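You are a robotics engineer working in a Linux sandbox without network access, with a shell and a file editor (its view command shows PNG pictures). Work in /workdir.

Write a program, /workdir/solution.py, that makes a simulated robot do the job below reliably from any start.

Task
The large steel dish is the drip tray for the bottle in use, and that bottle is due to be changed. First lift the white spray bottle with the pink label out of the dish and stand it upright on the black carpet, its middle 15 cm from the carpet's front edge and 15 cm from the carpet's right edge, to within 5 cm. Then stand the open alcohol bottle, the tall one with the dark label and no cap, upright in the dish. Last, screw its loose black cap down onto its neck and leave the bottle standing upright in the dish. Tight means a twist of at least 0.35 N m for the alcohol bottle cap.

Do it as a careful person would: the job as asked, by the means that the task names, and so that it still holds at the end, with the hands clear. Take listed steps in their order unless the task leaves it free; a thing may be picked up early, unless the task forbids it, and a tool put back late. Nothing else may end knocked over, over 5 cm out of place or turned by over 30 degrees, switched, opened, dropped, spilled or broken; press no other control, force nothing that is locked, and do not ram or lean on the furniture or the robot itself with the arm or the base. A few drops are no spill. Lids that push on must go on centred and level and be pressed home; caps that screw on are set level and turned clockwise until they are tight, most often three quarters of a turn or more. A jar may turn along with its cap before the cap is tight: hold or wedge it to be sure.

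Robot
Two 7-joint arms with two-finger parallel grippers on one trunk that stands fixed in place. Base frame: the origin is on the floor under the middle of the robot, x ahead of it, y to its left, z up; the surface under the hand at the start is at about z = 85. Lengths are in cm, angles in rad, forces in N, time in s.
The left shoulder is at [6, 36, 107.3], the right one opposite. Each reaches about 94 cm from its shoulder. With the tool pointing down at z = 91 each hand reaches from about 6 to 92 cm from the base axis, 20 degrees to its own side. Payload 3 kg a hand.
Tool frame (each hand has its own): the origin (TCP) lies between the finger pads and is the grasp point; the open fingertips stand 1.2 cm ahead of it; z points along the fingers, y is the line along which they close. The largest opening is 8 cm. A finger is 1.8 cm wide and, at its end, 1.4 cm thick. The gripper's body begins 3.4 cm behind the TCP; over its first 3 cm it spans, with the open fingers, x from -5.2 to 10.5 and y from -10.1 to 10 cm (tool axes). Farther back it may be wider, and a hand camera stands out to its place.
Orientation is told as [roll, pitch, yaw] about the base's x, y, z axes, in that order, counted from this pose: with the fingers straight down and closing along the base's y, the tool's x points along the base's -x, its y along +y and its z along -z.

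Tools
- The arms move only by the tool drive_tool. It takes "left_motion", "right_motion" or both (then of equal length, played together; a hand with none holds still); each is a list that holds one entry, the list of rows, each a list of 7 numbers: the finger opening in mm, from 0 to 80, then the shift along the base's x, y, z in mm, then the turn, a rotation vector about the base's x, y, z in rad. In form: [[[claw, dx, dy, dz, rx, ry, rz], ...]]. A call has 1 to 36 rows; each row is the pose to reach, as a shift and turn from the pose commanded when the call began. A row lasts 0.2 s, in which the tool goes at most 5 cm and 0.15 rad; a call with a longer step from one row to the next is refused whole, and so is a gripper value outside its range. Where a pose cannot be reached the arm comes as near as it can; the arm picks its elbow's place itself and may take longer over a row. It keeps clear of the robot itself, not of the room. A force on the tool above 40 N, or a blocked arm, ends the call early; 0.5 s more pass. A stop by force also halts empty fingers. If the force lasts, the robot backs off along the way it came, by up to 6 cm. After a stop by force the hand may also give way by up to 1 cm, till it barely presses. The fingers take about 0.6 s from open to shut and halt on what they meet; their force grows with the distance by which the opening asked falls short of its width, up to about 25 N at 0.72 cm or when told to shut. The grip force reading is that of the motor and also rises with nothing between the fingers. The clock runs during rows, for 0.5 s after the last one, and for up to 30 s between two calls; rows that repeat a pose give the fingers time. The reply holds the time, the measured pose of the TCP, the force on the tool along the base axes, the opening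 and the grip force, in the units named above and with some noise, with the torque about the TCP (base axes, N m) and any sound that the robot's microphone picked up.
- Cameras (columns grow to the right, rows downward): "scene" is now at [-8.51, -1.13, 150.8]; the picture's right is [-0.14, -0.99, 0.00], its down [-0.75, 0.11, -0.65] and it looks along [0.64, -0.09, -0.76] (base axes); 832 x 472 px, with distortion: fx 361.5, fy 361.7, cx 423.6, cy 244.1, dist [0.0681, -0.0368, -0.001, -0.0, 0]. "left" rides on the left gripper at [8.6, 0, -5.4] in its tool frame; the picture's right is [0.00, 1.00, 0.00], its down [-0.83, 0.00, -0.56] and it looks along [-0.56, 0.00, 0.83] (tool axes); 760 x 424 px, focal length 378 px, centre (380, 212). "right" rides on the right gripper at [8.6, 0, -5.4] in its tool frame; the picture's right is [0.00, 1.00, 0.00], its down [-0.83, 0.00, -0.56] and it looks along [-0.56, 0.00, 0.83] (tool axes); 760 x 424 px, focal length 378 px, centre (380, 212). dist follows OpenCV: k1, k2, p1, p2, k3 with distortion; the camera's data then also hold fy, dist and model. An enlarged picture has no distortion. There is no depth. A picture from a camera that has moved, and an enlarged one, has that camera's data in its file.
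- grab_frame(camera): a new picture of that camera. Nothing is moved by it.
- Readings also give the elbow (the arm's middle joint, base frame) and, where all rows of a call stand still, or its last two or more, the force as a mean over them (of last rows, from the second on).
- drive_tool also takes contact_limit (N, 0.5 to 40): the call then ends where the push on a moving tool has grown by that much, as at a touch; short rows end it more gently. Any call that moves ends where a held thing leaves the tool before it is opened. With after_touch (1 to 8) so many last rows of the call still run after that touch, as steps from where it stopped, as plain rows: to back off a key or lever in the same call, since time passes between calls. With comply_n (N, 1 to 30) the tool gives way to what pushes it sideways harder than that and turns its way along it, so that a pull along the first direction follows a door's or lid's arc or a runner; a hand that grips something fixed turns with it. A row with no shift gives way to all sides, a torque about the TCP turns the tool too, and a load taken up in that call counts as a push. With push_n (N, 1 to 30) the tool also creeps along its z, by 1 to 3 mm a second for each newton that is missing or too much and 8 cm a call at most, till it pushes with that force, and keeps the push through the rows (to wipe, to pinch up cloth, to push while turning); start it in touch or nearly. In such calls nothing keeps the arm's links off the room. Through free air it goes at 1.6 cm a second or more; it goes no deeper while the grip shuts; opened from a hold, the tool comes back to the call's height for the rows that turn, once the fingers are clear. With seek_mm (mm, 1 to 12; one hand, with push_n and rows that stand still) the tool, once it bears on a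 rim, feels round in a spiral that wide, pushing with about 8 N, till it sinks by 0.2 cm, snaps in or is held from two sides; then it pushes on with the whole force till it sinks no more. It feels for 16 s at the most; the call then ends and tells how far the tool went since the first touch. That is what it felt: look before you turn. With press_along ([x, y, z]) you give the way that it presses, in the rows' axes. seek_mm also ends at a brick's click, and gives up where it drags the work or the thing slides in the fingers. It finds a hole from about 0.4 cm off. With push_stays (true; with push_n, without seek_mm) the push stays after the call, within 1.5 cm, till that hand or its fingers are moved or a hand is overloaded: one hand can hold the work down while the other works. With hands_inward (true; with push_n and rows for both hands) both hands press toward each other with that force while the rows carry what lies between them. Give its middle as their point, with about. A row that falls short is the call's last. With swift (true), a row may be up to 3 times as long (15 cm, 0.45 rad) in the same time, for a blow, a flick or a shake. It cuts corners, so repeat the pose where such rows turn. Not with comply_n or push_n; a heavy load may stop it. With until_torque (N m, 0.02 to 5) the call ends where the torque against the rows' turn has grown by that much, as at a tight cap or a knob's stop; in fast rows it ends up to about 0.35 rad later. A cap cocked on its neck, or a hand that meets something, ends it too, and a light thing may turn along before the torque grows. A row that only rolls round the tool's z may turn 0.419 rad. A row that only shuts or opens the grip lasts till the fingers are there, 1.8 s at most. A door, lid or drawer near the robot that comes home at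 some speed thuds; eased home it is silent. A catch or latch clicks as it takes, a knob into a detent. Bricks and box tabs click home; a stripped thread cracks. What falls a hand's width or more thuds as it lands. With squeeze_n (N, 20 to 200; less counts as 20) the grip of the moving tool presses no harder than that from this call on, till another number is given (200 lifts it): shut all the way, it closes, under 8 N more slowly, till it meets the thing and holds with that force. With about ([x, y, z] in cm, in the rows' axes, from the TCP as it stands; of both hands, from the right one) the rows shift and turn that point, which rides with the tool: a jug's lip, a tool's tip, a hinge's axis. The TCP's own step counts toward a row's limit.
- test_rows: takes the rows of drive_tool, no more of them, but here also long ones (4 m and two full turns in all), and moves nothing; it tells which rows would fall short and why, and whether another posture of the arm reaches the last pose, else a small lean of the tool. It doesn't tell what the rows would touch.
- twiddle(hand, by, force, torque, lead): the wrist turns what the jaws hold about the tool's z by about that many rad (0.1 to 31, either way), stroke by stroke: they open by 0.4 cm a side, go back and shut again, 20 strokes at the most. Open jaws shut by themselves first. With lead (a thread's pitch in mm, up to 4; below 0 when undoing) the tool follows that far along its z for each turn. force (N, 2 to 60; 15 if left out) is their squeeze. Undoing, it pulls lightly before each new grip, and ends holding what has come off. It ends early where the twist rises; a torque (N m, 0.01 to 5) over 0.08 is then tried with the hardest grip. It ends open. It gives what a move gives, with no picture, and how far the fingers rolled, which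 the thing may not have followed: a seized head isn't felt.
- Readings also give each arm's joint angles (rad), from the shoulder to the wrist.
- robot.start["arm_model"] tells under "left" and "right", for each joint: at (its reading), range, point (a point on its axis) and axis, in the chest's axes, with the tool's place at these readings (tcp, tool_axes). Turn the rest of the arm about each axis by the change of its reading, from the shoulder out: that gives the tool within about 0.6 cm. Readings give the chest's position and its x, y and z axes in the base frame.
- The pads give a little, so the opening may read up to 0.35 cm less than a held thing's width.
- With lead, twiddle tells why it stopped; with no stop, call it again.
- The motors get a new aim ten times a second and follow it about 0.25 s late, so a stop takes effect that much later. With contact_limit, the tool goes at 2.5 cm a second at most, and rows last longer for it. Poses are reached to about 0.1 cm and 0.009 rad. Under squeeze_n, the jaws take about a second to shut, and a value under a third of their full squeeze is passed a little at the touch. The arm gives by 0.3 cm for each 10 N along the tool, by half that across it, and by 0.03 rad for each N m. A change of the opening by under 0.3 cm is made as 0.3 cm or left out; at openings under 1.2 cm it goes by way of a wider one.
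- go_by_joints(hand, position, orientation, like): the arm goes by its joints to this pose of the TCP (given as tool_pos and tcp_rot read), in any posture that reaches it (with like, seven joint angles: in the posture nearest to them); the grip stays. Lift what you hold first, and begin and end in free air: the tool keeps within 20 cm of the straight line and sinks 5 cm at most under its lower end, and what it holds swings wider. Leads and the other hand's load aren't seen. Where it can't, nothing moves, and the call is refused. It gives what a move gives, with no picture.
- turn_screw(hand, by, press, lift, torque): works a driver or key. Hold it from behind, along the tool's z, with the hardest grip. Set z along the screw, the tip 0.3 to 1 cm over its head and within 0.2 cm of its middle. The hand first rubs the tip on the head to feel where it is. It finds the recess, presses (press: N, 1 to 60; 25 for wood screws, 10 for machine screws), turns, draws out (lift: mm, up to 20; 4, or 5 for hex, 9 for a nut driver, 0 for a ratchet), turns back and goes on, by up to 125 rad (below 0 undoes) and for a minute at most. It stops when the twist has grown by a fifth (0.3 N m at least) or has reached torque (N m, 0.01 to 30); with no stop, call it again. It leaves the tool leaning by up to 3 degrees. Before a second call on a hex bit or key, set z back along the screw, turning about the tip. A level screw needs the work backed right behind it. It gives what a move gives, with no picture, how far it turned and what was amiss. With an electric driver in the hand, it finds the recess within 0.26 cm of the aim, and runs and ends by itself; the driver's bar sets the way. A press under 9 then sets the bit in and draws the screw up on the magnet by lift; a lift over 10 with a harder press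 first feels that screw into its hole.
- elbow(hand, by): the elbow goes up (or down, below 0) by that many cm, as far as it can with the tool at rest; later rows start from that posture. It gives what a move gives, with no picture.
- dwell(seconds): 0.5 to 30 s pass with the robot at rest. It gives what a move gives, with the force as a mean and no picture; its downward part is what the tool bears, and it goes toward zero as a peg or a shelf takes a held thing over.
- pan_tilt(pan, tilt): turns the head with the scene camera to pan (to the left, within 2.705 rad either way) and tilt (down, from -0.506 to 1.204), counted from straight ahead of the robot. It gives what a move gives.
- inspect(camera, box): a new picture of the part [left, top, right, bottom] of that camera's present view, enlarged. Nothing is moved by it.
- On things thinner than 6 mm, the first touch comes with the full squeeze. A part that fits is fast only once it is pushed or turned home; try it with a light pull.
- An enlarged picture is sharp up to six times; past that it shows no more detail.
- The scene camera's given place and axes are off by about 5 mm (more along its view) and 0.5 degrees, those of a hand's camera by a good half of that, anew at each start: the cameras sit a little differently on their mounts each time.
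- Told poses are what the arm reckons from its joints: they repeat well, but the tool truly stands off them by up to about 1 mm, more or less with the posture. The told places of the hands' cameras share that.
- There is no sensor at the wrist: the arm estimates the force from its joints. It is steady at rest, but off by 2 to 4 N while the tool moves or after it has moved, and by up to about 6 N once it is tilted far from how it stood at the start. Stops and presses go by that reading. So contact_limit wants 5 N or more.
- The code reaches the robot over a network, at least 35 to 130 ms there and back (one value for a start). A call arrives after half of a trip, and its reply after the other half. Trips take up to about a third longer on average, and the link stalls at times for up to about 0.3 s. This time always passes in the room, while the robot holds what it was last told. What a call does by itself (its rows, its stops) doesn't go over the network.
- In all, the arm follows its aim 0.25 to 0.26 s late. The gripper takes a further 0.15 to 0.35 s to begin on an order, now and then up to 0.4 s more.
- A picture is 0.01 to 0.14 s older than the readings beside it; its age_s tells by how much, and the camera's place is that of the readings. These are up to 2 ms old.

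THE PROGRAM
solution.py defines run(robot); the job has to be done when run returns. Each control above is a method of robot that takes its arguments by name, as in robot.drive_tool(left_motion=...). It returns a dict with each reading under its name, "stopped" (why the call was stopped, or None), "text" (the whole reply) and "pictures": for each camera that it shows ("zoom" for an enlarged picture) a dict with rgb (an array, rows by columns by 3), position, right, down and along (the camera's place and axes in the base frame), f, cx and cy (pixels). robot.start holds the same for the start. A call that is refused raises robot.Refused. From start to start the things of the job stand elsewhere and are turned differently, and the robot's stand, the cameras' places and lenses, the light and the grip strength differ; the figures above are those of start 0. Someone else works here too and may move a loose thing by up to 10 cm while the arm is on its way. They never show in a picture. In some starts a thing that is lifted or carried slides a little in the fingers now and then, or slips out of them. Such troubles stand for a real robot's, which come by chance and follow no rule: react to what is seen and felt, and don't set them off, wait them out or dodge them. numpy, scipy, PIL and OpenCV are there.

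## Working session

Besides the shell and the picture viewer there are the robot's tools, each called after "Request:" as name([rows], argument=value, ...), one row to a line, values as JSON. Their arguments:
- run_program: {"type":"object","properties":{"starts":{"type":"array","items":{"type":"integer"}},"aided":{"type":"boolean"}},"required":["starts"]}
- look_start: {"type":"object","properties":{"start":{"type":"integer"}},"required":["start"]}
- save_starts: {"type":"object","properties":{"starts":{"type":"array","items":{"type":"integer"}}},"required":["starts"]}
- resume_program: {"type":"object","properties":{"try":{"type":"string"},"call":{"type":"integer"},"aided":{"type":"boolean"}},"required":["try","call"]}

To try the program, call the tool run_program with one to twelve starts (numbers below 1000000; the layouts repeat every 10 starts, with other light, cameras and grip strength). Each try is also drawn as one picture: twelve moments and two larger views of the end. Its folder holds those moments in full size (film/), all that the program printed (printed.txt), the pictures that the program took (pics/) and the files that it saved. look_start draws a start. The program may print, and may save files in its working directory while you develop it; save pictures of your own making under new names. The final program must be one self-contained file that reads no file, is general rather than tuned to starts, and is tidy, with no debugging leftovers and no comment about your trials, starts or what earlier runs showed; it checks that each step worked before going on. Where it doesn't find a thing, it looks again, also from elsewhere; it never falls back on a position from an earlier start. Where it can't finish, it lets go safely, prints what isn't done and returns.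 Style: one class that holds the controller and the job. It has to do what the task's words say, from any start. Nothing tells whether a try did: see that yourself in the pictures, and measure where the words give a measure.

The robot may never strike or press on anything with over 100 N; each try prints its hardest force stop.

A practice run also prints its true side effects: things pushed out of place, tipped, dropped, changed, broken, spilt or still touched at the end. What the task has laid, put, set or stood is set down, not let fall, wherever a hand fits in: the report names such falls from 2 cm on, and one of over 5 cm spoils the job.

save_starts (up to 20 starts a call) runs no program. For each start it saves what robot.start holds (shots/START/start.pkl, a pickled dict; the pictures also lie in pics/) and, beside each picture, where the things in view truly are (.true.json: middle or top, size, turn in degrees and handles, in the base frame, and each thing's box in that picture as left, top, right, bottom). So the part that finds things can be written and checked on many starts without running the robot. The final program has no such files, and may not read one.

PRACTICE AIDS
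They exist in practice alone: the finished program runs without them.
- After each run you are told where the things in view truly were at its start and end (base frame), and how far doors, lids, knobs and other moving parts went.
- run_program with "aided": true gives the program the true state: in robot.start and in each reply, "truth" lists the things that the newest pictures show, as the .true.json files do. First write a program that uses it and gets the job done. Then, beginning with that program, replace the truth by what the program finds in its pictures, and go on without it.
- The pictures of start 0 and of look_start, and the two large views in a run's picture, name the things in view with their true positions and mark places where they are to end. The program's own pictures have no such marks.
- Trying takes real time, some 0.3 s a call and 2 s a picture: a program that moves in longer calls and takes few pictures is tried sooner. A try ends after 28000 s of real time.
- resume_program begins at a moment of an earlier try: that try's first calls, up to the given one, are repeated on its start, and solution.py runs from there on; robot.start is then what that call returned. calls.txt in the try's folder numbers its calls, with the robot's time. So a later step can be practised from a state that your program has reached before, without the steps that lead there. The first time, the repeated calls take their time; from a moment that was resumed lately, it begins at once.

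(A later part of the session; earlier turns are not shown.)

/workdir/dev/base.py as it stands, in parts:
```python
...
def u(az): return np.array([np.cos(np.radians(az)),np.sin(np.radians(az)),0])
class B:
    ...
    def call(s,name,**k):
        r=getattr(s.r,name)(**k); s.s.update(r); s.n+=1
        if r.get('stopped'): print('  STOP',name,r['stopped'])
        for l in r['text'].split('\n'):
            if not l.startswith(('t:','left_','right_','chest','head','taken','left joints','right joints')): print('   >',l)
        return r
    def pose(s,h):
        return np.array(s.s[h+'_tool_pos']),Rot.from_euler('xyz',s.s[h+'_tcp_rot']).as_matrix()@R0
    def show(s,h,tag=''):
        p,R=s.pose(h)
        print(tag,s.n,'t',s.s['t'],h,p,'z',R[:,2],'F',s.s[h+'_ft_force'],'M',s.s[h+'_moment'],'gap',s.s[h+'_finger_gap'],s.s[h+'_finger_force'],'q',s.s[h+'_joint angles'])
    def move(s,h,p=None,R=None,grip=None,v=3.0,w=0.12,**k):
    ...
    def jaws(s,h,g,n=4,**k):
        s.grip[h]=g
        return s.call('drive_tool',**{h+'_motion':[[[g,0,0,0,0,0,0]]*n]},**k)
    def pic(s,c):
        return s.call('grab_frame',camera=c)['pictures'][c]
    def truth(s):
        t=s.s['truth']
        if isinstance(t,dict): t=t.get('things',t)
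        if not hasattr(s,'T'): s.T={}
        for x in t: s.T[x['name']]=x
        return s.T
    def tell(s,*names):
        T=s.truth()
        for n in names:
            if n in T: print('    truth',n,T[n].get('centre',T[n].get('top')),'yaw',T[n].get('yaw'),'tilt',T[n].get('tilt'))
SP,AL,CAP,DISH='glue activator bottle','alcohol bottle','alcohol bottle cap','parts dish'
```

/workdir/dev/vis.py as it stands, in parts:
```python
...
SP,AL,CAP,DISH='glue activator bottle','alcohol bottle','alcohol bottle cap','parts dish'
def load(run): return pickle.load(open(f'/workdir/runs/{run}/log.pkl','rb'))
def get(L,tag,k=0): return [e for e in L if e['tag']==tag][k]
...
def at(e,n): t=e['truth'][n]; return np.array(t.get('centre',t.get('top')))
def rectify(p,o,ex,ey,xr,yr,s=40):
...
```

View /tmp/m.png

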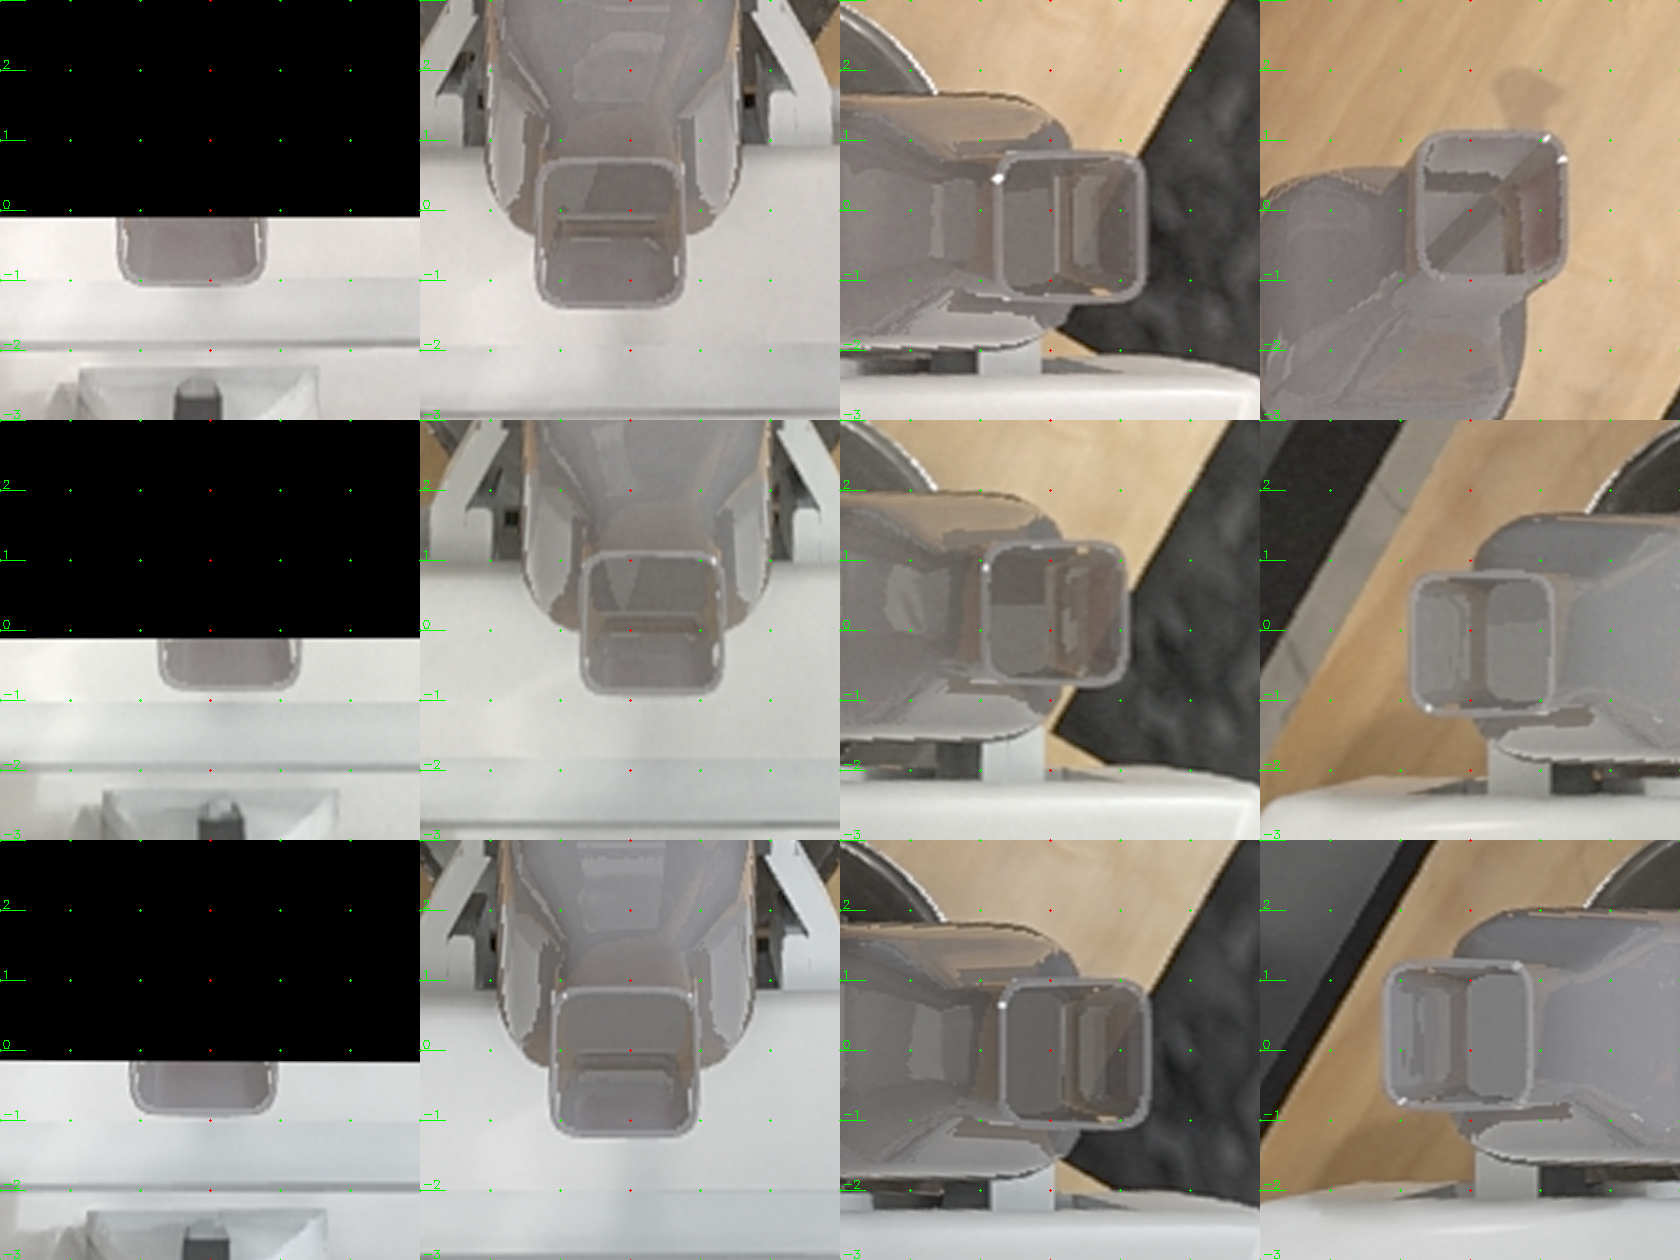

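View /tmp/m2.png

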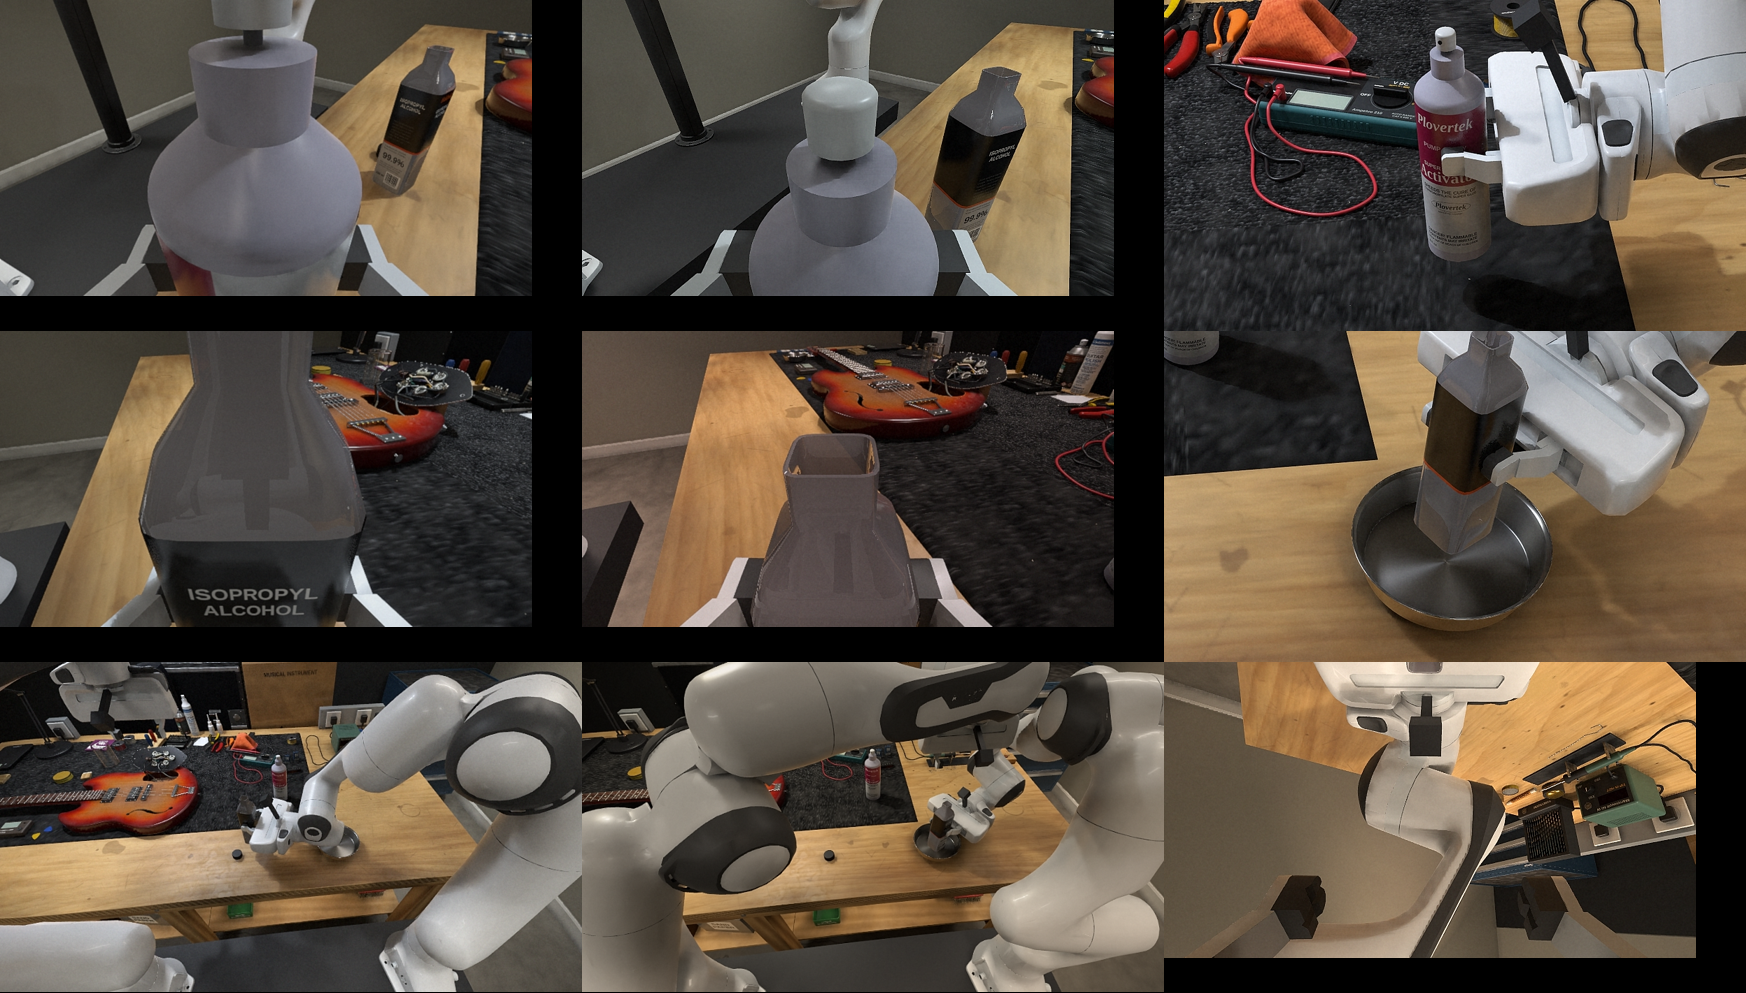

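```bash
cd /workdir/dev; cat > p5.py <<'EOF'
def run(robot):
    b=B(robot); out=open('o.txt','w')
    import sys; sys.stdout=out
    b.pic('left'); b.truth()
    for k in range(2):
        d=np.array(b.T[AL]['centre'])-b.T[CAP]['centre']; b.move('left',b.pose('left')[0]+[d[0],d[1],-0.2]); b.truth()
    b.call('drive_tool',left_motion=[[[0,0,0,-1.5*i,0,0,0] for i in range(1,22)]],contact_limit=6); b.tell(CAP,AL); print(b.pose('left')[0])
    b.jaws('left',42); b.tell(CAP); b.jaws('left',0); b.tell(CAP)
    for tq in (0.35,0.45,0.6,0.8,1.1,1.6):
        r=b.call('twiddle',hand='left',by=9,force=20,torque=tq,lead=3.5); print(tq,b.s['t'],b.pose('left')[0],b.s['left_tcp_rot'],b.s['left_finger_gap']); b.tell(CAP,AL)
    print([k for k in r if not k.startswith(('left_','right_'))], r.get('fingers rolled').__class__)
    b.move('left',b.pose('left')[0]+[0,0,8]); b.move('left',[45,25,125]); b.jaws('right',80)
    b.move('right',b.pose('right')[0]-14*u(120)); p=b.pose('right')[0]
    b.move('right',p*[1,1,0]+[4,0,92.5])
    b.call('drive_tool',right_motion=[[[80,0,0,-1.5*i,0,0,0] for i in range(1,36)]],contact_limit=6); b.show('right','low')
    out.close(); sys.stdout=sys.__stdout__
EOF
cat base.py p5.py > ../solution.py
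```

```text
(no output)
```

Request:
resume_program(try="runs/006_start6", call=82, aided=true)

```text
start 6: the program ran to its end; ended at 302 s after 18 calls; force stops 0; side effects: none; picture: runs/007_start6/film.png
truly, at the start (base frame, cm): glue activator bottle middle [40.2, -25.0, 95.6], turned -90.0 degrees; black bench carpet top [69.0, 0.0, 85.6], turned -90.0 degrees; alcohol bottle middle [39.6, -4.7, 94.2], turned 60.0 degrees; parts dish top [40.2, -25.0, 86.4], turned -90.0 degrees; activator spray button middle [40.2, -25.0, 105.9], slid to -0.0 (shut 0.0, open 0.4); steel parts dish middle [40.2, -25.0, 87.1], turned -90.0 degrees; alcohol bottle cap middle [40.0, 10.0, 85.8], turned -90.0 degrees
truly, at the end (base frame, cm): glue activator bottle middle [68.0, -6.9, 94.8], turned -125.0 degrees; black bench carpet top [69.0, 0.0, 85.6], turned -90.0 degrees; alcohol bottle middle [41.7, -24.3, 95.6], turned 28.0 degrees; parts dish top [40.2, -25.0, 86.4], turned -90.0 degrees; steel parts dish middle [40.2, -25.0, 87.1], turned -90.0 degrees; alcohol bottle cap middle [41.7, -24.3, 104.3], turned -2.0 degrees; cored solder wire middle [82.7, -39.9, 85.1], turned -87.0 degrees; soldering iron middle [88.5, -42.8, 88.9], turned -90.0 degrees; activator spray button middle [68.0, -6.9, 105.1], slid to -0.0 (shut 0.0, open 0.4); soldering iron cradle middle [88.5, -44.7, 87.3], turned -90.0 degrees; single coil pickup middle [86.5, -14.6, 86.3], turned -82.0 degrees; tip tinner tin middle [87.0, -61.0, 85.5], turned -90.0 degrees
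truly, parts that move: activator spray button slides from 0 (shut) to 4 (open) mm: -0 at the start, -0 to -0 on the way, -0 at the end; multimeter dial turns from 0 (shut) to 180 (open) degrees: 0 at the start, 0 to 0 on the way, 0 at the end
```

Request:
resume_program(try="runs/006_start10", call=82, aided=true)

```text
start 10: the program ran to its end; ended at 292 s after 18 calls; force stops 0; side effects: none; picture: runs/008_start10/film.png
truly, at the start (base frame, cm): glue activator bottle middle [35.2, -20.0, 95.6], turned -90.0 degrees; black bench carpet top [64.0, 5.0, 85.6], turned -90.0 degrees; alcohol bottle middle [33.6, 2.9, 94.2], turned 76.0 degrees; parts dish top [35.2, -20.0, 86.4], turned -90.0 degrees; activator spray button middle [35.2, -20.0, 105.9], slid to -0.0 (shut 0.0, open 0.4); cored solder wire middle [77.7, -34.9, 85.1], turned -87.0 degrees; steel parts dish middle [35.2, -20.0, 87.1], turned -90.0 degrees; soldering iron middle [83.5, -37.8, 88.9], turned -90.0 degrees; grey jack lead middle [78.5, 45.5, 89.4]; thin ground lead middle [77.0, 50.2, 88.4]; test lead middle [85.5, 14.9, 86.3]; soldering iron cradle middle [83.5, -39.7, 87.3], turned -90.0 degrees; wired control plate middle [84.6, 50.3, 94.1], turned -84.0 degrees; braided pickup lead middle [77.3, 53.0, 88.9]; test lead plug middle [91.7, 15.8, 88.8], turned -110.0 degrees; test lead plug middle [92.2, 17.1, 88.8], turned -110.0 degrees
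truly, at the end (base frame, cm): glue activator bottle middle [63.0, -2.0, 94.8], turned -117.0 degrees; black bench carpet top [64.0, 5.0, 85.6], turned -90.0 degrees; alcohol bottle middle [35.4, -20.2, 95.6], turned 120.0 degrees; parts dish top [35.2, -20.0, 86.4], turned -90.0 degrees; steel parts dish middle [35.2, -20.0, 87.1], turned -90.0 degrees; alcohol bottle cap middle [35.4, -20.2, 104.3], turned 0.0 degrees; soldering iron middle [83.5, -37.8, 88.9], turned -90.0 degrees; activator spray button middle [63.0, -2.0, 105.1], slid to -0.0 (shut 0.0, open 0.4); soldering iron cradle middle [83.5, -39.7, 87.3], turned -90.0 degrees; single coil pickup middle [81.5, -9.6, 86.3], turned -82.0 degrees; tip tinner tin middle [82.0, -56.0, 85.5], turned -90.0 degrees
truly, parts that move: activator spray button slides from 0 (shut) to 4 (open) mm: -0 at the start, -0 to -0 on the way, -0 at the end; multimeter dial turns from 0 (shut) to 180 (open) degrees: 0 at the start, 0 to 0 on the way, 0 at the end
```

```bash
cd /workdir; for r in runs/007_start6 runs/008_start10; do echo $r; grep -v '> stopped' $r/o.txt | sed 's/truth alcohol bottle//' | cut -c1-200 | tr '\n' '|' | sed 's/  */ /g; s/| STOP/\nSTOP/g'; echo; done
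```

```text
runs/007_start6
 STOP drive_tool stopped in row 17 (left hand): the force on the tool changed by as much as was asked; the commanded pose now lies on the row's line, as far along as the tool got| cap [40.1, -25.0, 104.6] yaw -90.0 tilt 0| [40.1, -25.0, 95.6] yaw 29.0 tilt 0|[ 40.11 -25.02 105.17]| cap [40.1, -25.0, 104.6] yaw -90.0 tilt 0| cap [40.1, -25.0, 104.6] yaw -90.0 tilt 0
STOP twiddle the twist at the wrist rose to the torque asked for| > fingers rolled: 3.718| > strokes: 3|0.35 150.3 [ 40.14 -25.05 104.89] [-0.003, -0.004, 2.798] 5.02| cap [40.1, -25.0, 104.3] yaw 8.0 tilt 0| [40.2, -25.0, 95.6] yaw 30.0 tilt 0
STOP twiddle the twist at the wrist rose to the torque asked for| > fingers rolled: 0.035| > strokes: 2|0.45 163.7 [ 40.18 -25.04 104.87] [0.0, -0.003, 2.735] 4.91| cap [40.1, -25.0, 104.3] yaw 3.0 tilt 0| [40.2, -25.0, 95.6] yaw 30.0 tilt 0
STOP twiddle the twist at the wrist rose to the torque asked for| > fingers rolled: 0.017| > strokes: 2|0.6 177.4 [ 40.16 -25.04 104.88] [-0.005, -0.002, 2.62] 4.94| cap [40.1, -25.0, 104.3] yaw 0.0 tilt 0| [40.1, -25.0, 95.6] yaw 30.0 tilt 0| > fingers rolled: 9.006| > strokes: 4|0.8 227.4 [ 40.01 -25.03 105.14] [-0.002, 0.004, 3.079] 5.02| cap [40.1, -25.0, 104.3] yaw 1.0 tilt 0| [40.1, -25.0, 95.6] yaw 30.0 tilt 0
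STOP twiddle it turns too hard, or the strokes slip, at about 0.93 N m| > fingers rolled: 1.815| > strokes: 4|1.1 256.7 [ 40.09 -25.09 105.21] [0.002, 0.007, -2.18] 4.98| cap [40.1, -25.0, 104.3] yaw 1.0 tilt 0| [40.2, -25.0, 95.6] yaw 30.0 tilt 0
STOP twiddle it turns too hard, or the strokes slip, at about 1.06 N m| > fingers rolled: 2.688| > strokes: 4|1.6 285.3 [ 40.19 -24.99 105.33] [0.0, 0.003, -2.031] 5.0| cap [40.2, -25.0, 104.3] yaw 1.0 tilt 0| [40.2, -25.0, 95.6] yaw 30.0 tilt 0|['stopped', 'text', 't', 'chest position', 'chest axes', 'head pan, tilt', 'fingers rolled', 'strokes', 'truth', 'pictures'] <class 'float'>
STOP drive_tool stopped in row 18 (right hand): the force on the tool changed by as much as was asked; the commanded pose now lies on the row's line, as far along as the tool got|low 18 t 302.3 right [ 51.2 -37.14 90.19] z [-0.5 0.86 0. ] F [3.6, -6.5, 1.4] M [-0.16, 0.31, -0.3] gap 8.0 0.0 q [-0.312, 0.752, -0.073, 1.77, 0.794, 2.07, 0.387]|
runs/008_start10
 STOP drive_tool stopped in row 15 (left hand): the force on the tool changed by as much as was asked; the commanded pose now lies on the row's line, as far along as the tool got| cap [35.1, -19.9, 104.6] yaw -90.0 tilt 0| [35.1, -19.9, 95.6] yaw 120.0 tilt 0|[ 35.1 -19.9 105.16]| cap [35.1, -19.9, 104.6] yaw -90.0 tilt 0| cap [35.1, -19.9, 104.6] yaw -90.0 tilt 0
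STOP twiddle the twist at the wrist rose to the torque asked for| > fingers rolled: 4.084| > strokes: 3|0.35 155.5 [ 35.09 -19.9 104.92] [0.002, 0.0, 2.707] 4.97| cap [35.1, -19.9, 104.3] yaw 13.0 tilt 0| [35.1, -19.9, 95.6] yaw 120.0 tilt 0
STOP twiddle the twist at the wrist rose to the torque asked for| > fingers rolled: 0.017| > strokes: 2|0.45 168.5 [ 35.09 -19.92 104.95] [0.003, 0.004, 2.471] 5.04| cap [35.1, -19.9, 104.3] yaw 8.0 tilt 0| [35.1, -19.9, 95.6] yaw 120.0 tilt 0
STOP twiddle the twist at the wrist rose to the torque asked for| > fingers rolled: 0.017| > strokes: 2|0.6 181.3 [ 35.13 -19.89 104.94] [0.004, 0.004, 2.248] 5.04| cap [35.1, -19.9, 104.3] yaw 3.0 tilt 0| [35.1, -19.9, 95.6] yaw 120.0 tilt 0| > fingers rolled: 9.006| > strokes: 4|0.8 227.6 [ 35.14 -19.81 105.27] [0.009, 0.01, 2.707] 4.93| cap [35.1, -19.7, 104.3] yaw -4.0 tilt 0| [35.1, -19.8, 95.6] yaw 116.0 tilt 0
STOP twiddle the grip shut on nothing| > fingers rolled: 6.37| > strokes: 3|1.1 273.8 [ 37.02 -19.62 105.77] [0.014, 0.03, -3.091] 0.0| cap [34.6, -19.3, 104.5] yaw 0.0 tilt 4| [35.0, -19.7, 95.8] yaw 120.0 tilt 4
STOP twiddle the jaws are shut, and hold nothing| > fingers rolled: 0.0| > strokes: 0|1.6 275.9 [ 37.04 -19.61 105.77] [0.014, 0.03, -3.091] 0.0| cap [34.6, -19.2, 104.5] yaw 0.0 tilt 4| [35.0, -19.7, 95.8] yaw 120.0 tilt 4|['stopped', 'text', 't', 'chest position', 'chest axes', 'head pan, tilt', 'fingers rolled', 'strokes', 'truth', 'pictures'] <class 'float'>
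STOP drive_tool stopped in row 17 (right hand): the force on the tool changed by as much as was asked; the commanded pose now lies on the row's line, as far along as the tool got|low 18 t 291.8 right [ 46.19 -32.05 90.22] z [-0.5 0.87 -0. ] F [-0.9, 0.9, 1.6] M [-0.18, 0.01, 0.37] gap 7.96 0.0 q [1.948, -0.918, -2.236, 2.1, 0.393, 1.59, 0.752]|
```

```bash
cd /workdir/dev; cat > per.py <<'EOF'
import itertools
import cv2
import numpy as np
from scipy.spatial.transform import Rotation

UP = np.array([0.0, 0.0, 1.0])
# profile: (height, half width, corner radius); marks: rings that show as lines, (ring, all round?)
SHAPES = {
    'spray': dict(
        profile=[(0.6, 2.8, 2.8), (14.8, 2.8, 2.8), (15.4, 2.55, 2.55), (16.8, 1.3, 1.3), (18.5, 1.3, 1.3), None,
                 (18.9, 0.75, 0.75), (20.1, 0.75, 0.75)],
        near=[(0.0, 2.5, 2.5), (14.5, 2.8, 2.8), (16.8, 1.3, 1.3), (18.8, 0.75, 0.75)],
        whole=[(18.5, 1.3, 1.3)]),
    'alcohol': dict(
        profile=[(0.3, 2.3, 0.8), (14.4, 2.3, 0.8), (15.3, 1.95, 0.7), (16.7, 1.04, 0.4), (18.4, 1.04, 0.4)],
        near=[(6.3, 2.3, 0.8), (6.55, 2.3, 0.8), (14.1, 2.3, 0.8)],
        whole=[(18.4, 1.04, 0.4)]),
    'neck': dict(profile=[], near=[], whole=[(0.0, 1.04, 0.4), (0.0, 0.92, 0.32)]),
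    'cap': dict(profile=[(0.0, 1.65, 1.65), (1.6, 1.65, 1.65)], near=[(0.0, 1.65, 1.65)], whole=[(1.7, 1.62, 1.62)]),
    'dish': dict(profile=[], near=[], whole=[(4.2, 7.45, 7.45), (4.2, 7.2, 7.2)]),
}
def turn(v): return Rotation.from_rotvec(v).as_matrix()
def spin(deg): return turn(UP * np.radians(deg))
class P:
    @staticmethod
    def project(view, points):
        d = np.asarray(points, float) - view['position']
        depth = np.maximum(d @ view['along'], 0.1)
        x, y = d @ view['right'] / depth, d @ view['down'] / depth
        if 'dist' in view:
            r = np.minimum(x * x + y * y, 2.0)
            gain = 1 + view['dist'][0] * r + view['dist'][1] * r * r
            x, y = x * gain, y * gain
        return np.stack([view['cx'] + view['f'] * x, view['cy'] + view.get('fy', view['f']) * y], -1)

    @staticmethod
    def edge_distances(view):
        if 'edges' not in view:
            image = cv2.GaussianBlur(np.sqrt(view['rgb'].astype(np.float32) + 4), (0, 0), 1.2)
            gx, gy = cv2.Sobel(image, -1, 1, 0), cv2.Sobel(image, -1, 0, 1)
            xx, yy, xy = (gx * gx).sum(2), (gy * gy).sum(2), (gx * gy).sum(2)
            angle = 0.5 * np.arctan2(2 * xy, xx - yy)
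            size = np.sqrt(0.5 * (xx + yy + np.hypot(2 * xy, xx - yy)))
            low = max(0.9, 1.8 * np.median(size))
            thin = cv2.Canny(np.int16(100 * size * np.cos(angle)), np.int16(100 * size * np.sin(angle)), 100 * low, 160 * low, L2gradient=True) > 0
            view['thin'] = thin
            view['edges'] = np.stack([cv2.distanceTransform(np.uint8(~(thin & (np.abs(np.sin(angle - k * np.pi / 16)) < 0.25))), cv2.DIST_L2, 5) for k in range(16)])
        return view['edges']

    @staticmethod
    def ring(z, half, corner, count=72):
        a = (np.arange(count) + 0.5) * 2 * np.pi / count
        ray = np.c_[np.cos(a), np.sin(a)]
        core = half - corner
        # The point of a rounded square along each ray is found by repeated projection.
        point = ray * half * 1.2
        for _ in range(4):
            inner = np.clip(point, -core, core)
            normal = (point - inner) / np.linalg.norm(point - inner, axis=1, keepdims=True)
            edge = inner + corner * normal
            point = ray * np.linalg.norm(edge, axis=1, keepdims=True)
        return np.c_[edge, np.full(count, z)], np.c_[normal, np.zeros(count)]

    def outline(self, name, eye):
        shape, points, tangents = SHAPES[name], [], []
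        for ring in shape['near'] + shape['whole']:
            point, normal = self.ring(*ring)
            sight = eye - point
            seen = (ring in shape['whole']) | ((normal * sight).sum(1) > 0.15 * np.linalg.norm(sight[:, :2], axis=1))
            points.append(point[seen]); tangents.append(np.cross(UP, normal[seen]))
        for low, high in zip(shape['profile'], shape['profile'][1:]):
            if low is None or high is None: continue
            (a, normal), (b, _) = self.ring(*low, 360), self.ring(*high, 360)
            normal = np.cross(np.cross(UP, normal), b - a)
            facing = (normal * (eye - a)).sum(1) > 0
            steps = np.linspace(0, 1, int(3 * (high[0] - low[0])) + 4)[1:-1, None]
            for i in np.flatnonzero(facing != np.roll(facing, 1)):
                points.append(a[i] + steps * (b[i] - a[i])); tangents.append(np.tile(b[i] - a[i], (len(steps), 1)))
        return np.vstack(points), np.vstack(tangents)

    def match(self, view, name, place, axes, shifts, slack):
        """share of outline on an edge for each shift"""
        points, tangents = self.outline(name, axes.T @ (view['position'] - place))
        points, tangents = place + points @ axes.T, tangents @ axes.T
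        along = self.project(view, points + 0.01 * tangents) - self.project(view, points)
        bins = np.round((np.arctan2(along[:, 1], along[:, 0]) / np.pi + 0.5) * 16).astype(int) % 16
        edges = self.edge_distances(view)
        col, row = np.moveaxis(self.project(view, points + shifts[:, None]), -1, 0)
        inside = (col > 1) & (col < edges.shape[2] - 1) & (row > 1) & (row < edges.shape[1] - 1)
        gap = edges[bins, np.where(inside, row, 0).astype(int), np.where(inside, col, 0).astype(int)]
        hit = inside / (1 + (gap / slack) ** 2)
        return hit.sum(1) / np.maximum(inside.sum(1), 0.35 * len(points))

    def fit(self, view, name, place, axes, reach, lines=np.eye(3)[:2], turns=(0,), turn_axis=UP, pivot=0.0):
        place = np.array(place, float)
        pixel = np.linalg.norm(place - view['position']) / view['f']
        def grid(reach, step):
            return np.array(list(itertools.product(*[np.arange(-round(r / step), round(r / step) + 1) * step for r in np.broadcast_to(reach, len(lines))]))) @ lines
        def best(place, angles, shifts, slack):
            found = []
            for angle in angles:
                rot = turn(np.radians(angle) * turn_axis) @ axes
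                swing = pivot * (axes[:, 2] - rot[:, 2])
                score = self.match(view, name, place + swing, rot, shifts, slack)
                found.append((score.max(), place + shifts[score.argmax()], angle, swing, rot))
            return max(found, key=lambda f: f[0])
        step = max(2.5 * pixel, np.max(reach) / 25)
        gap = np.ptp(turns) / max(len(turns) - 1, 1)
        score, place, angle, swing, rot = best(place, turns, grid(reach, step), max(1.5, 0.6 * step / pixel))
        for k in range(1, 5):
            step, gap = step / 2, gap / 2
            score, place, angle, swing, rot = best(place, np.unique(angle + gap * np.arange(-2, 3)), grid(3 * step, step), max(1.5, 0.6 * step / pixel))
        return place + swing, rot, score
EOF
cat > t1.py <<'EOF'
from vis import *
from per import *
import sys,time
p=P()
def draw(view,name,place,axes,crop=True):
    im=(255*(view['rgb']/255.)**0.7).astype(np.uint8).copy(); im[view['thin']]=(0,120,255)
    X,_=p.outline(name,axes.T@(view['position']-place)); uv=p.project(view,place+X@axes.T)
    for a in uv: cv2.circle(im,(int(a[0]),int(a[1])),1,(0,255,0),-1)
    return im
def tile(items,cols,sc,out):
    w,h=int(832*sc),int(474*sc); W=Image.new('RGB',(w*cols,h*((len(items)+cols-1)//cols)))
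    for i,a in enumerate(items): W.paste(Image.fromarray(a).resize((int(a.shape[1]*sc),int(a.shape[0]*sc))),((i%cols)*w,(i//cols)*h))
    W.save(out)
N={'spray':SP,'alcohol':AL,'cap':CAP,'dish':DISH,'neck':AL}
def true(e,name):
    c=at(e,N[name]); t=e['truth'][N[name]]
    c[2]={'dish':c[2]-1.4,'neck':c[2]+9.2,'spray':c[2]-9.25,'alcohol':c[2]-9.2,'cap':c[2]-0.85}[name]
    if name=='cap' and c[2]<85.2: c[2]=85
    return c,t['yaw']
if __name__=='__main__':
  runs=[f'006_start{i}' for i in range(1,11)]; Ls=[load(r) for r in runs]; ims=[]
  rng=np.random.default_rng(0)
  for tag,k,name in [('z_'+SP,0,'spray'),('z_'+AL,0,'alcohol'),('z_'+CAP,0,'cap'),('z_'+SP,0,'dish'),('far_'+SP,0,'spray'),('far_'+SP,0,'dish'),('near_'+SP,0,'spray'),('far_'+AL,0,'alcohol'),('near_'+AL,0,'alcohol'),('neck',1,'neck'),('far_'+CAP,0,'cap'),('near_'+CAP,0,'cap')]:
    res=[]; t0=time.time()
    for L in Ls:
        e=get(L,tag,k); c,yaw=true(e,name); R=2.5 if name!='neck' else 0.9
        g=c+np.r_[rng.uniform(-1,1,2)*R*0.3,0]
        pl,rot,sc=p.fit(e['pic'],name,g,spin(yaw if name=='neck' else 0),R,turns=np.arange(0,90,7.5) if name=='alcohol' else (0,))
        dy=(np.degrees(np.arctan2(rot[1,0],rot[0,0]))-yaw+45)%90-45
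        d=c-e['pic']['position']; d[2]=0; d/=np.linalg.norm(d)
        res.append([(pl-c)@d,(pl-c)@np.cross(UP,d),dy,sc])
        if L is Ls[int(sys.argv[1])]: ims.append(draw(e['pic'],name,pl,rot))
    res=np.array(res); print(tag,name,round((time.time()-t0)/10,2),'\n  range',res[:,0],'\n  lat',res[:,1],'\n  score',res[:,3],*(('\n  yaw',res[:,2]) if name=='alcohol' else ()))
  tile(ims,3,0.75,'/tmp/m.png')
EOF
python3 t1.py 4
```

```text
z_glue activator bottle spray 0.18 
  range [-0.1   0.57  0.4   0.51  0.38  0.42  0.52 -0.96  0.2   1.09] 
  lat [-0.33 -0.04 -1.11 -0.19 -0.1   0.36 -0.5  -0.64 -0.06 -0.18] 
  score [0.56 0.55 0.53 0.57 0.55 0.58 0.52 0.58 0.54 0.5 ]
z_alcohol bottle alcohol 0.55 
  range [ 0.4   0.64  0.13  0.63  0.63  0.69  0.44 -0.46  0.46  0.98] 
  lat [-0.32 -0.25 -0.76 -0.13 -0.12  0.27 -0.06 -0.47  0.05 -0.15] 
  score [0.64 0.6  0.78 0.65 0.67 0.63 0.72 0.55 0.66 0.72] 
  yaw [ 1.06  1.94  0.47  0.59  1.09  1.88 -1.34  1.06  1.31 -1.47]
z_alcohol bottle cap cap 0.16 
  range [-0.05  0.15 -0.42  0.22  0.31  0.44  0.06 -0.79  0.31  0.76] 
  lat [-0.28 -0.39 -0.52 -0.14 -0.18  0.2  -0.02 -0.16  0.15 -0.1 ] 
  score [0.89 0.86 0.86 0.92 0.9  0.91 0.9  0.88 0.92 0.85]
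z_glue activator bottle dish 0.02 
  range [-0.14  0.34 -0.09  0.29  0.17  0.2  -0.07 -1.02 -0.11  0.62] 
  lat [-0.28 -0.05 -1.29 -0.08 -0.06  0.49 -0.62 -0.54  0.09 -0.13] 
  score [0.66 0.61 0.6  0.63 0.61 0.64 0.61 0.59 0.63 0.61]
far_glue activator bottle spray 0.14 
  range [-0.33  0.13 -0.65 -0.02 -0.14 -0.26  1.2   0.96  0.84 -0.45] 
  lat [-0.22  0.16  0.21  0.46 -0.24 -0.03  0.19  0.13  0.15  0.26] 
  score [0.43 0.5  0.54 0.5  0.43 0.43 0.38 0.41 0.47 0.51]
far_glue activator bottle dish 0.01 
  range [ 0.07  0.14 -0.5   0.09 -0.17 -0.23 -0.65 -0.42 -0.2  -0.13] 
  lat [-0.13  0.29  0.37  0.59 -0.25  0.1  -0.19  0.12  0.31  0.17] 
  score [0.55 0.56 0.6  0.56 0.53 0.55 0.51 0.56 0.56 0.54]
near_glue activator bottle spray 0.17 
  range [-0.18  0.09 -0.55 -0.01  0.04 -0.19 -0.61  0.58  0.57 -0.35] 
  lat [-0.22  0.17  0.25  0.42 -0.26 -0.03 -0.08 -0.02  0.36  0.29] 
  score [0.4  0.47 0.43 0.5  0.44 0.37 0.32 0.37 0.47 0.51]
far_alcohol bottle alcohol 0.37 
  range [0.65 0.62 0.   0.52 0.44 0.21 0.32 0.88 0.61 0.51] 
  lat [-0.34  0.14  0.16  0.44 -0.17 -0.07 -0.08  0.15  0.43  0.34] 
  score [0.55 0.65 0.64 0.65 0.56 0.54 0.54 0.59 0.65 0.72] 
  yaw [-4.09 -1.81 -0.94  0.12 -0.78 -0.   15.06 -1.75  1.31  0.41]
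near_alcohol bottle alcohol 0.5 
  range [ 0.38  0.57 -0.1   0.45  0.43  0.16 -0.35 -0.37  0.02  0.24] 
  lat [-0.    0.19  0.19  0.41 -0.13 -0.02  0.04  0.3   0.59  0.13] 
  score [0.56 0.79 0.71 0.68 0.81 0.62 0.56 0.6  0.59 0.58] 
  yaw [ 16.53   0.53  -0.47   0.12   0.62  -0.    19.28  11.38  10.22 -15.53]
neck neck 0.11 
  range [-0.37 -0.06  0.33  0.22 -0.12 -0.39  0.13 -0.22  0.52 -0.17] 
  lat [-0.16 -0.01 -0.32 -0.02  0.33 -0.36 -0.11  0.24 -0.13  0.15] 
  score [0.68 0.74 0.68 0.72 0.76 0.72 0.68 0.77 0.76 0.78]
far_alcohol bottle cap cap 0.12 
  range [-0.19  0.08  0.16  0.23 -0.05 -0.26  0.16 -0.01  0.51 -0.07] 
  lat [-0.17 -0.23 -0.25 -0.07  0.26 -0.3  -0.11  0.32 -0.1   0.16] 
  score [0.9  0.69 0.78 0.89 0.87 0.77 0.79 0.8  0.79 0.87]
near_alcohol bottle cap cap 0.13 
  range [-0.16 -0.22  0.36  0.24 -0.04 -0.38  0.34 -0.13  0.39 -0.11] 
  lat [-0.16 -0.32 -0.36 -0.06  0.3  -0.32 -0.19  0.29 -0.09  0.13] 
  score [0.82 0.44 0.6  0.86 0.86 0.48 0.61 0.59 0.56 0.76]
```

View /tmp/m.png

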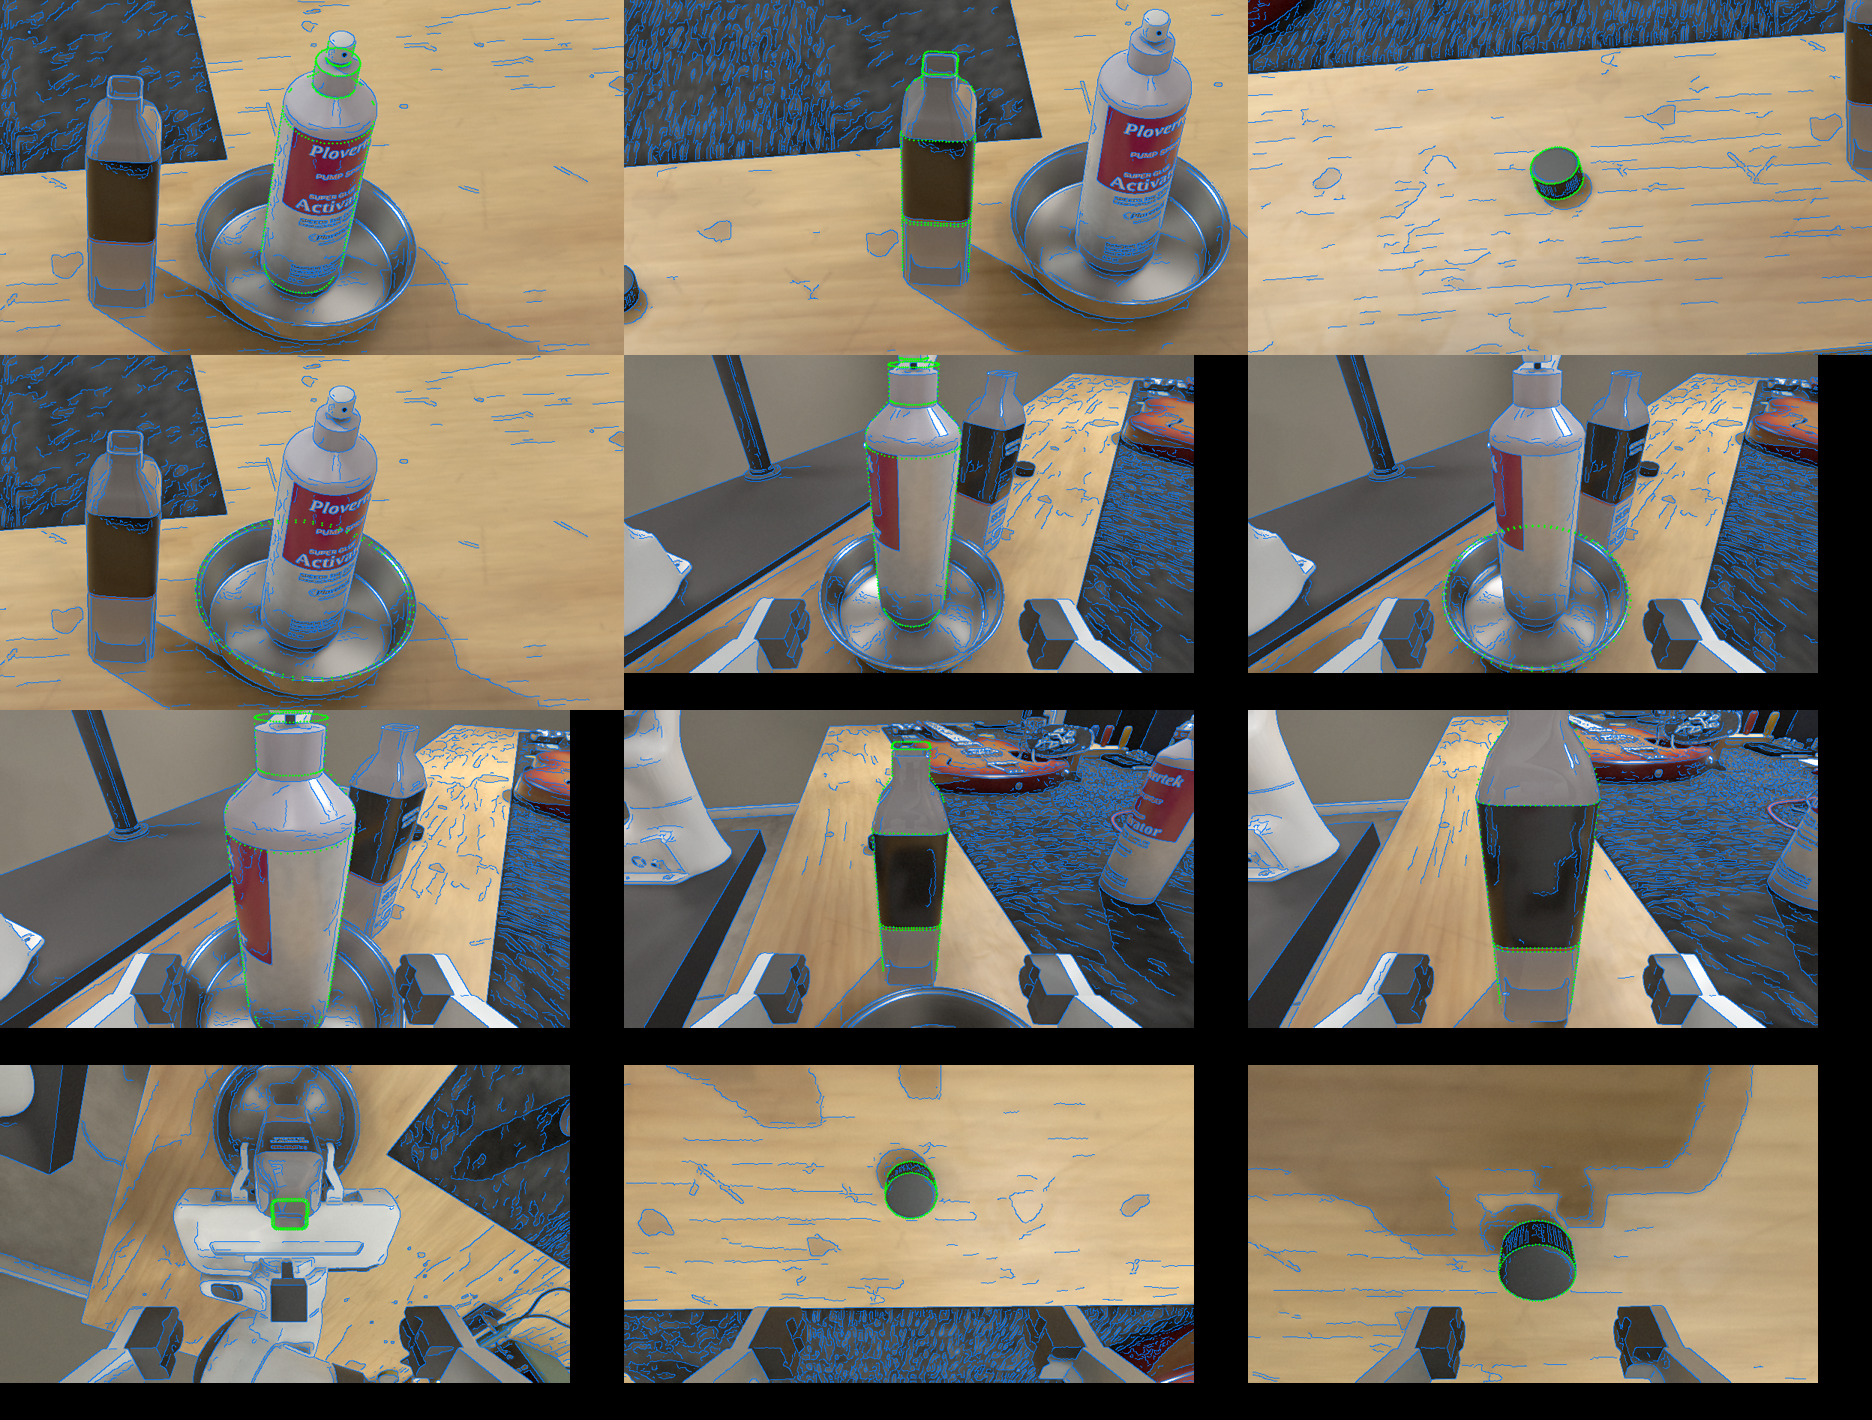

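```bash
cd /workdir/dev; cat > g3.py <<'EOF'
from vis import *
from scipy.spatial.transform import Rotation as Rot
R0=np.diag([-1.,1.,-1.]); out=[]; ims=[]
for i in range(20):
    s=pickle.load(open(f'../shots/{i}/start.pkl','rb'))
    for h in('left','right'):
        p=s['pictures'][h]; R=Rot.from_euler('xyz',s[h+'_tcp_rot']).as_matrix()@R0; o=np.array(s[h+'_tool_pos'])
        if i<2: print(R.T@(p['position']-o),(R.T@np.c_[p['right'],p['down'],p['along']]).round(4).tolist())
        ims.append(rectify(p,o+0.9*R[:,0],R[:,1],R[:,2],(2.5,7),(-2.5,2),s=100))
Image.fromarray(np.vstack([np.hstack(ims[1:5]),np.hstack(ims[7:11])])).save('/tmp/m.png')
EOF
python3 g3.py
```

```text
[ 8.57 -0.02 -5.38] [[-0.0004, -0.8264, -0.5632], [1.0, 0.001, -0.0022], [0.0023, -0.5632, 0.8264]]
[ 8.61 -0.02 -5.38] [[0.0, -0.8268, -0.5624], [1.0, 0.0008, -0.0011], [0.0013, -0.5624, 0.8268]]
[ 8.57  0.01 -5.38] [[-0.0013, -0.8264, -0.5632], [1.0, -0.0011, -0.0008], [0.0, -0.5632, 0.8264]]
[ 8.62 -0.01 -5.37] [[-0.0008, -0.8263, -0.5632], [1.0, -0.0007, -0.0005], [0.0001, -0.5632, 0.8263]]
```

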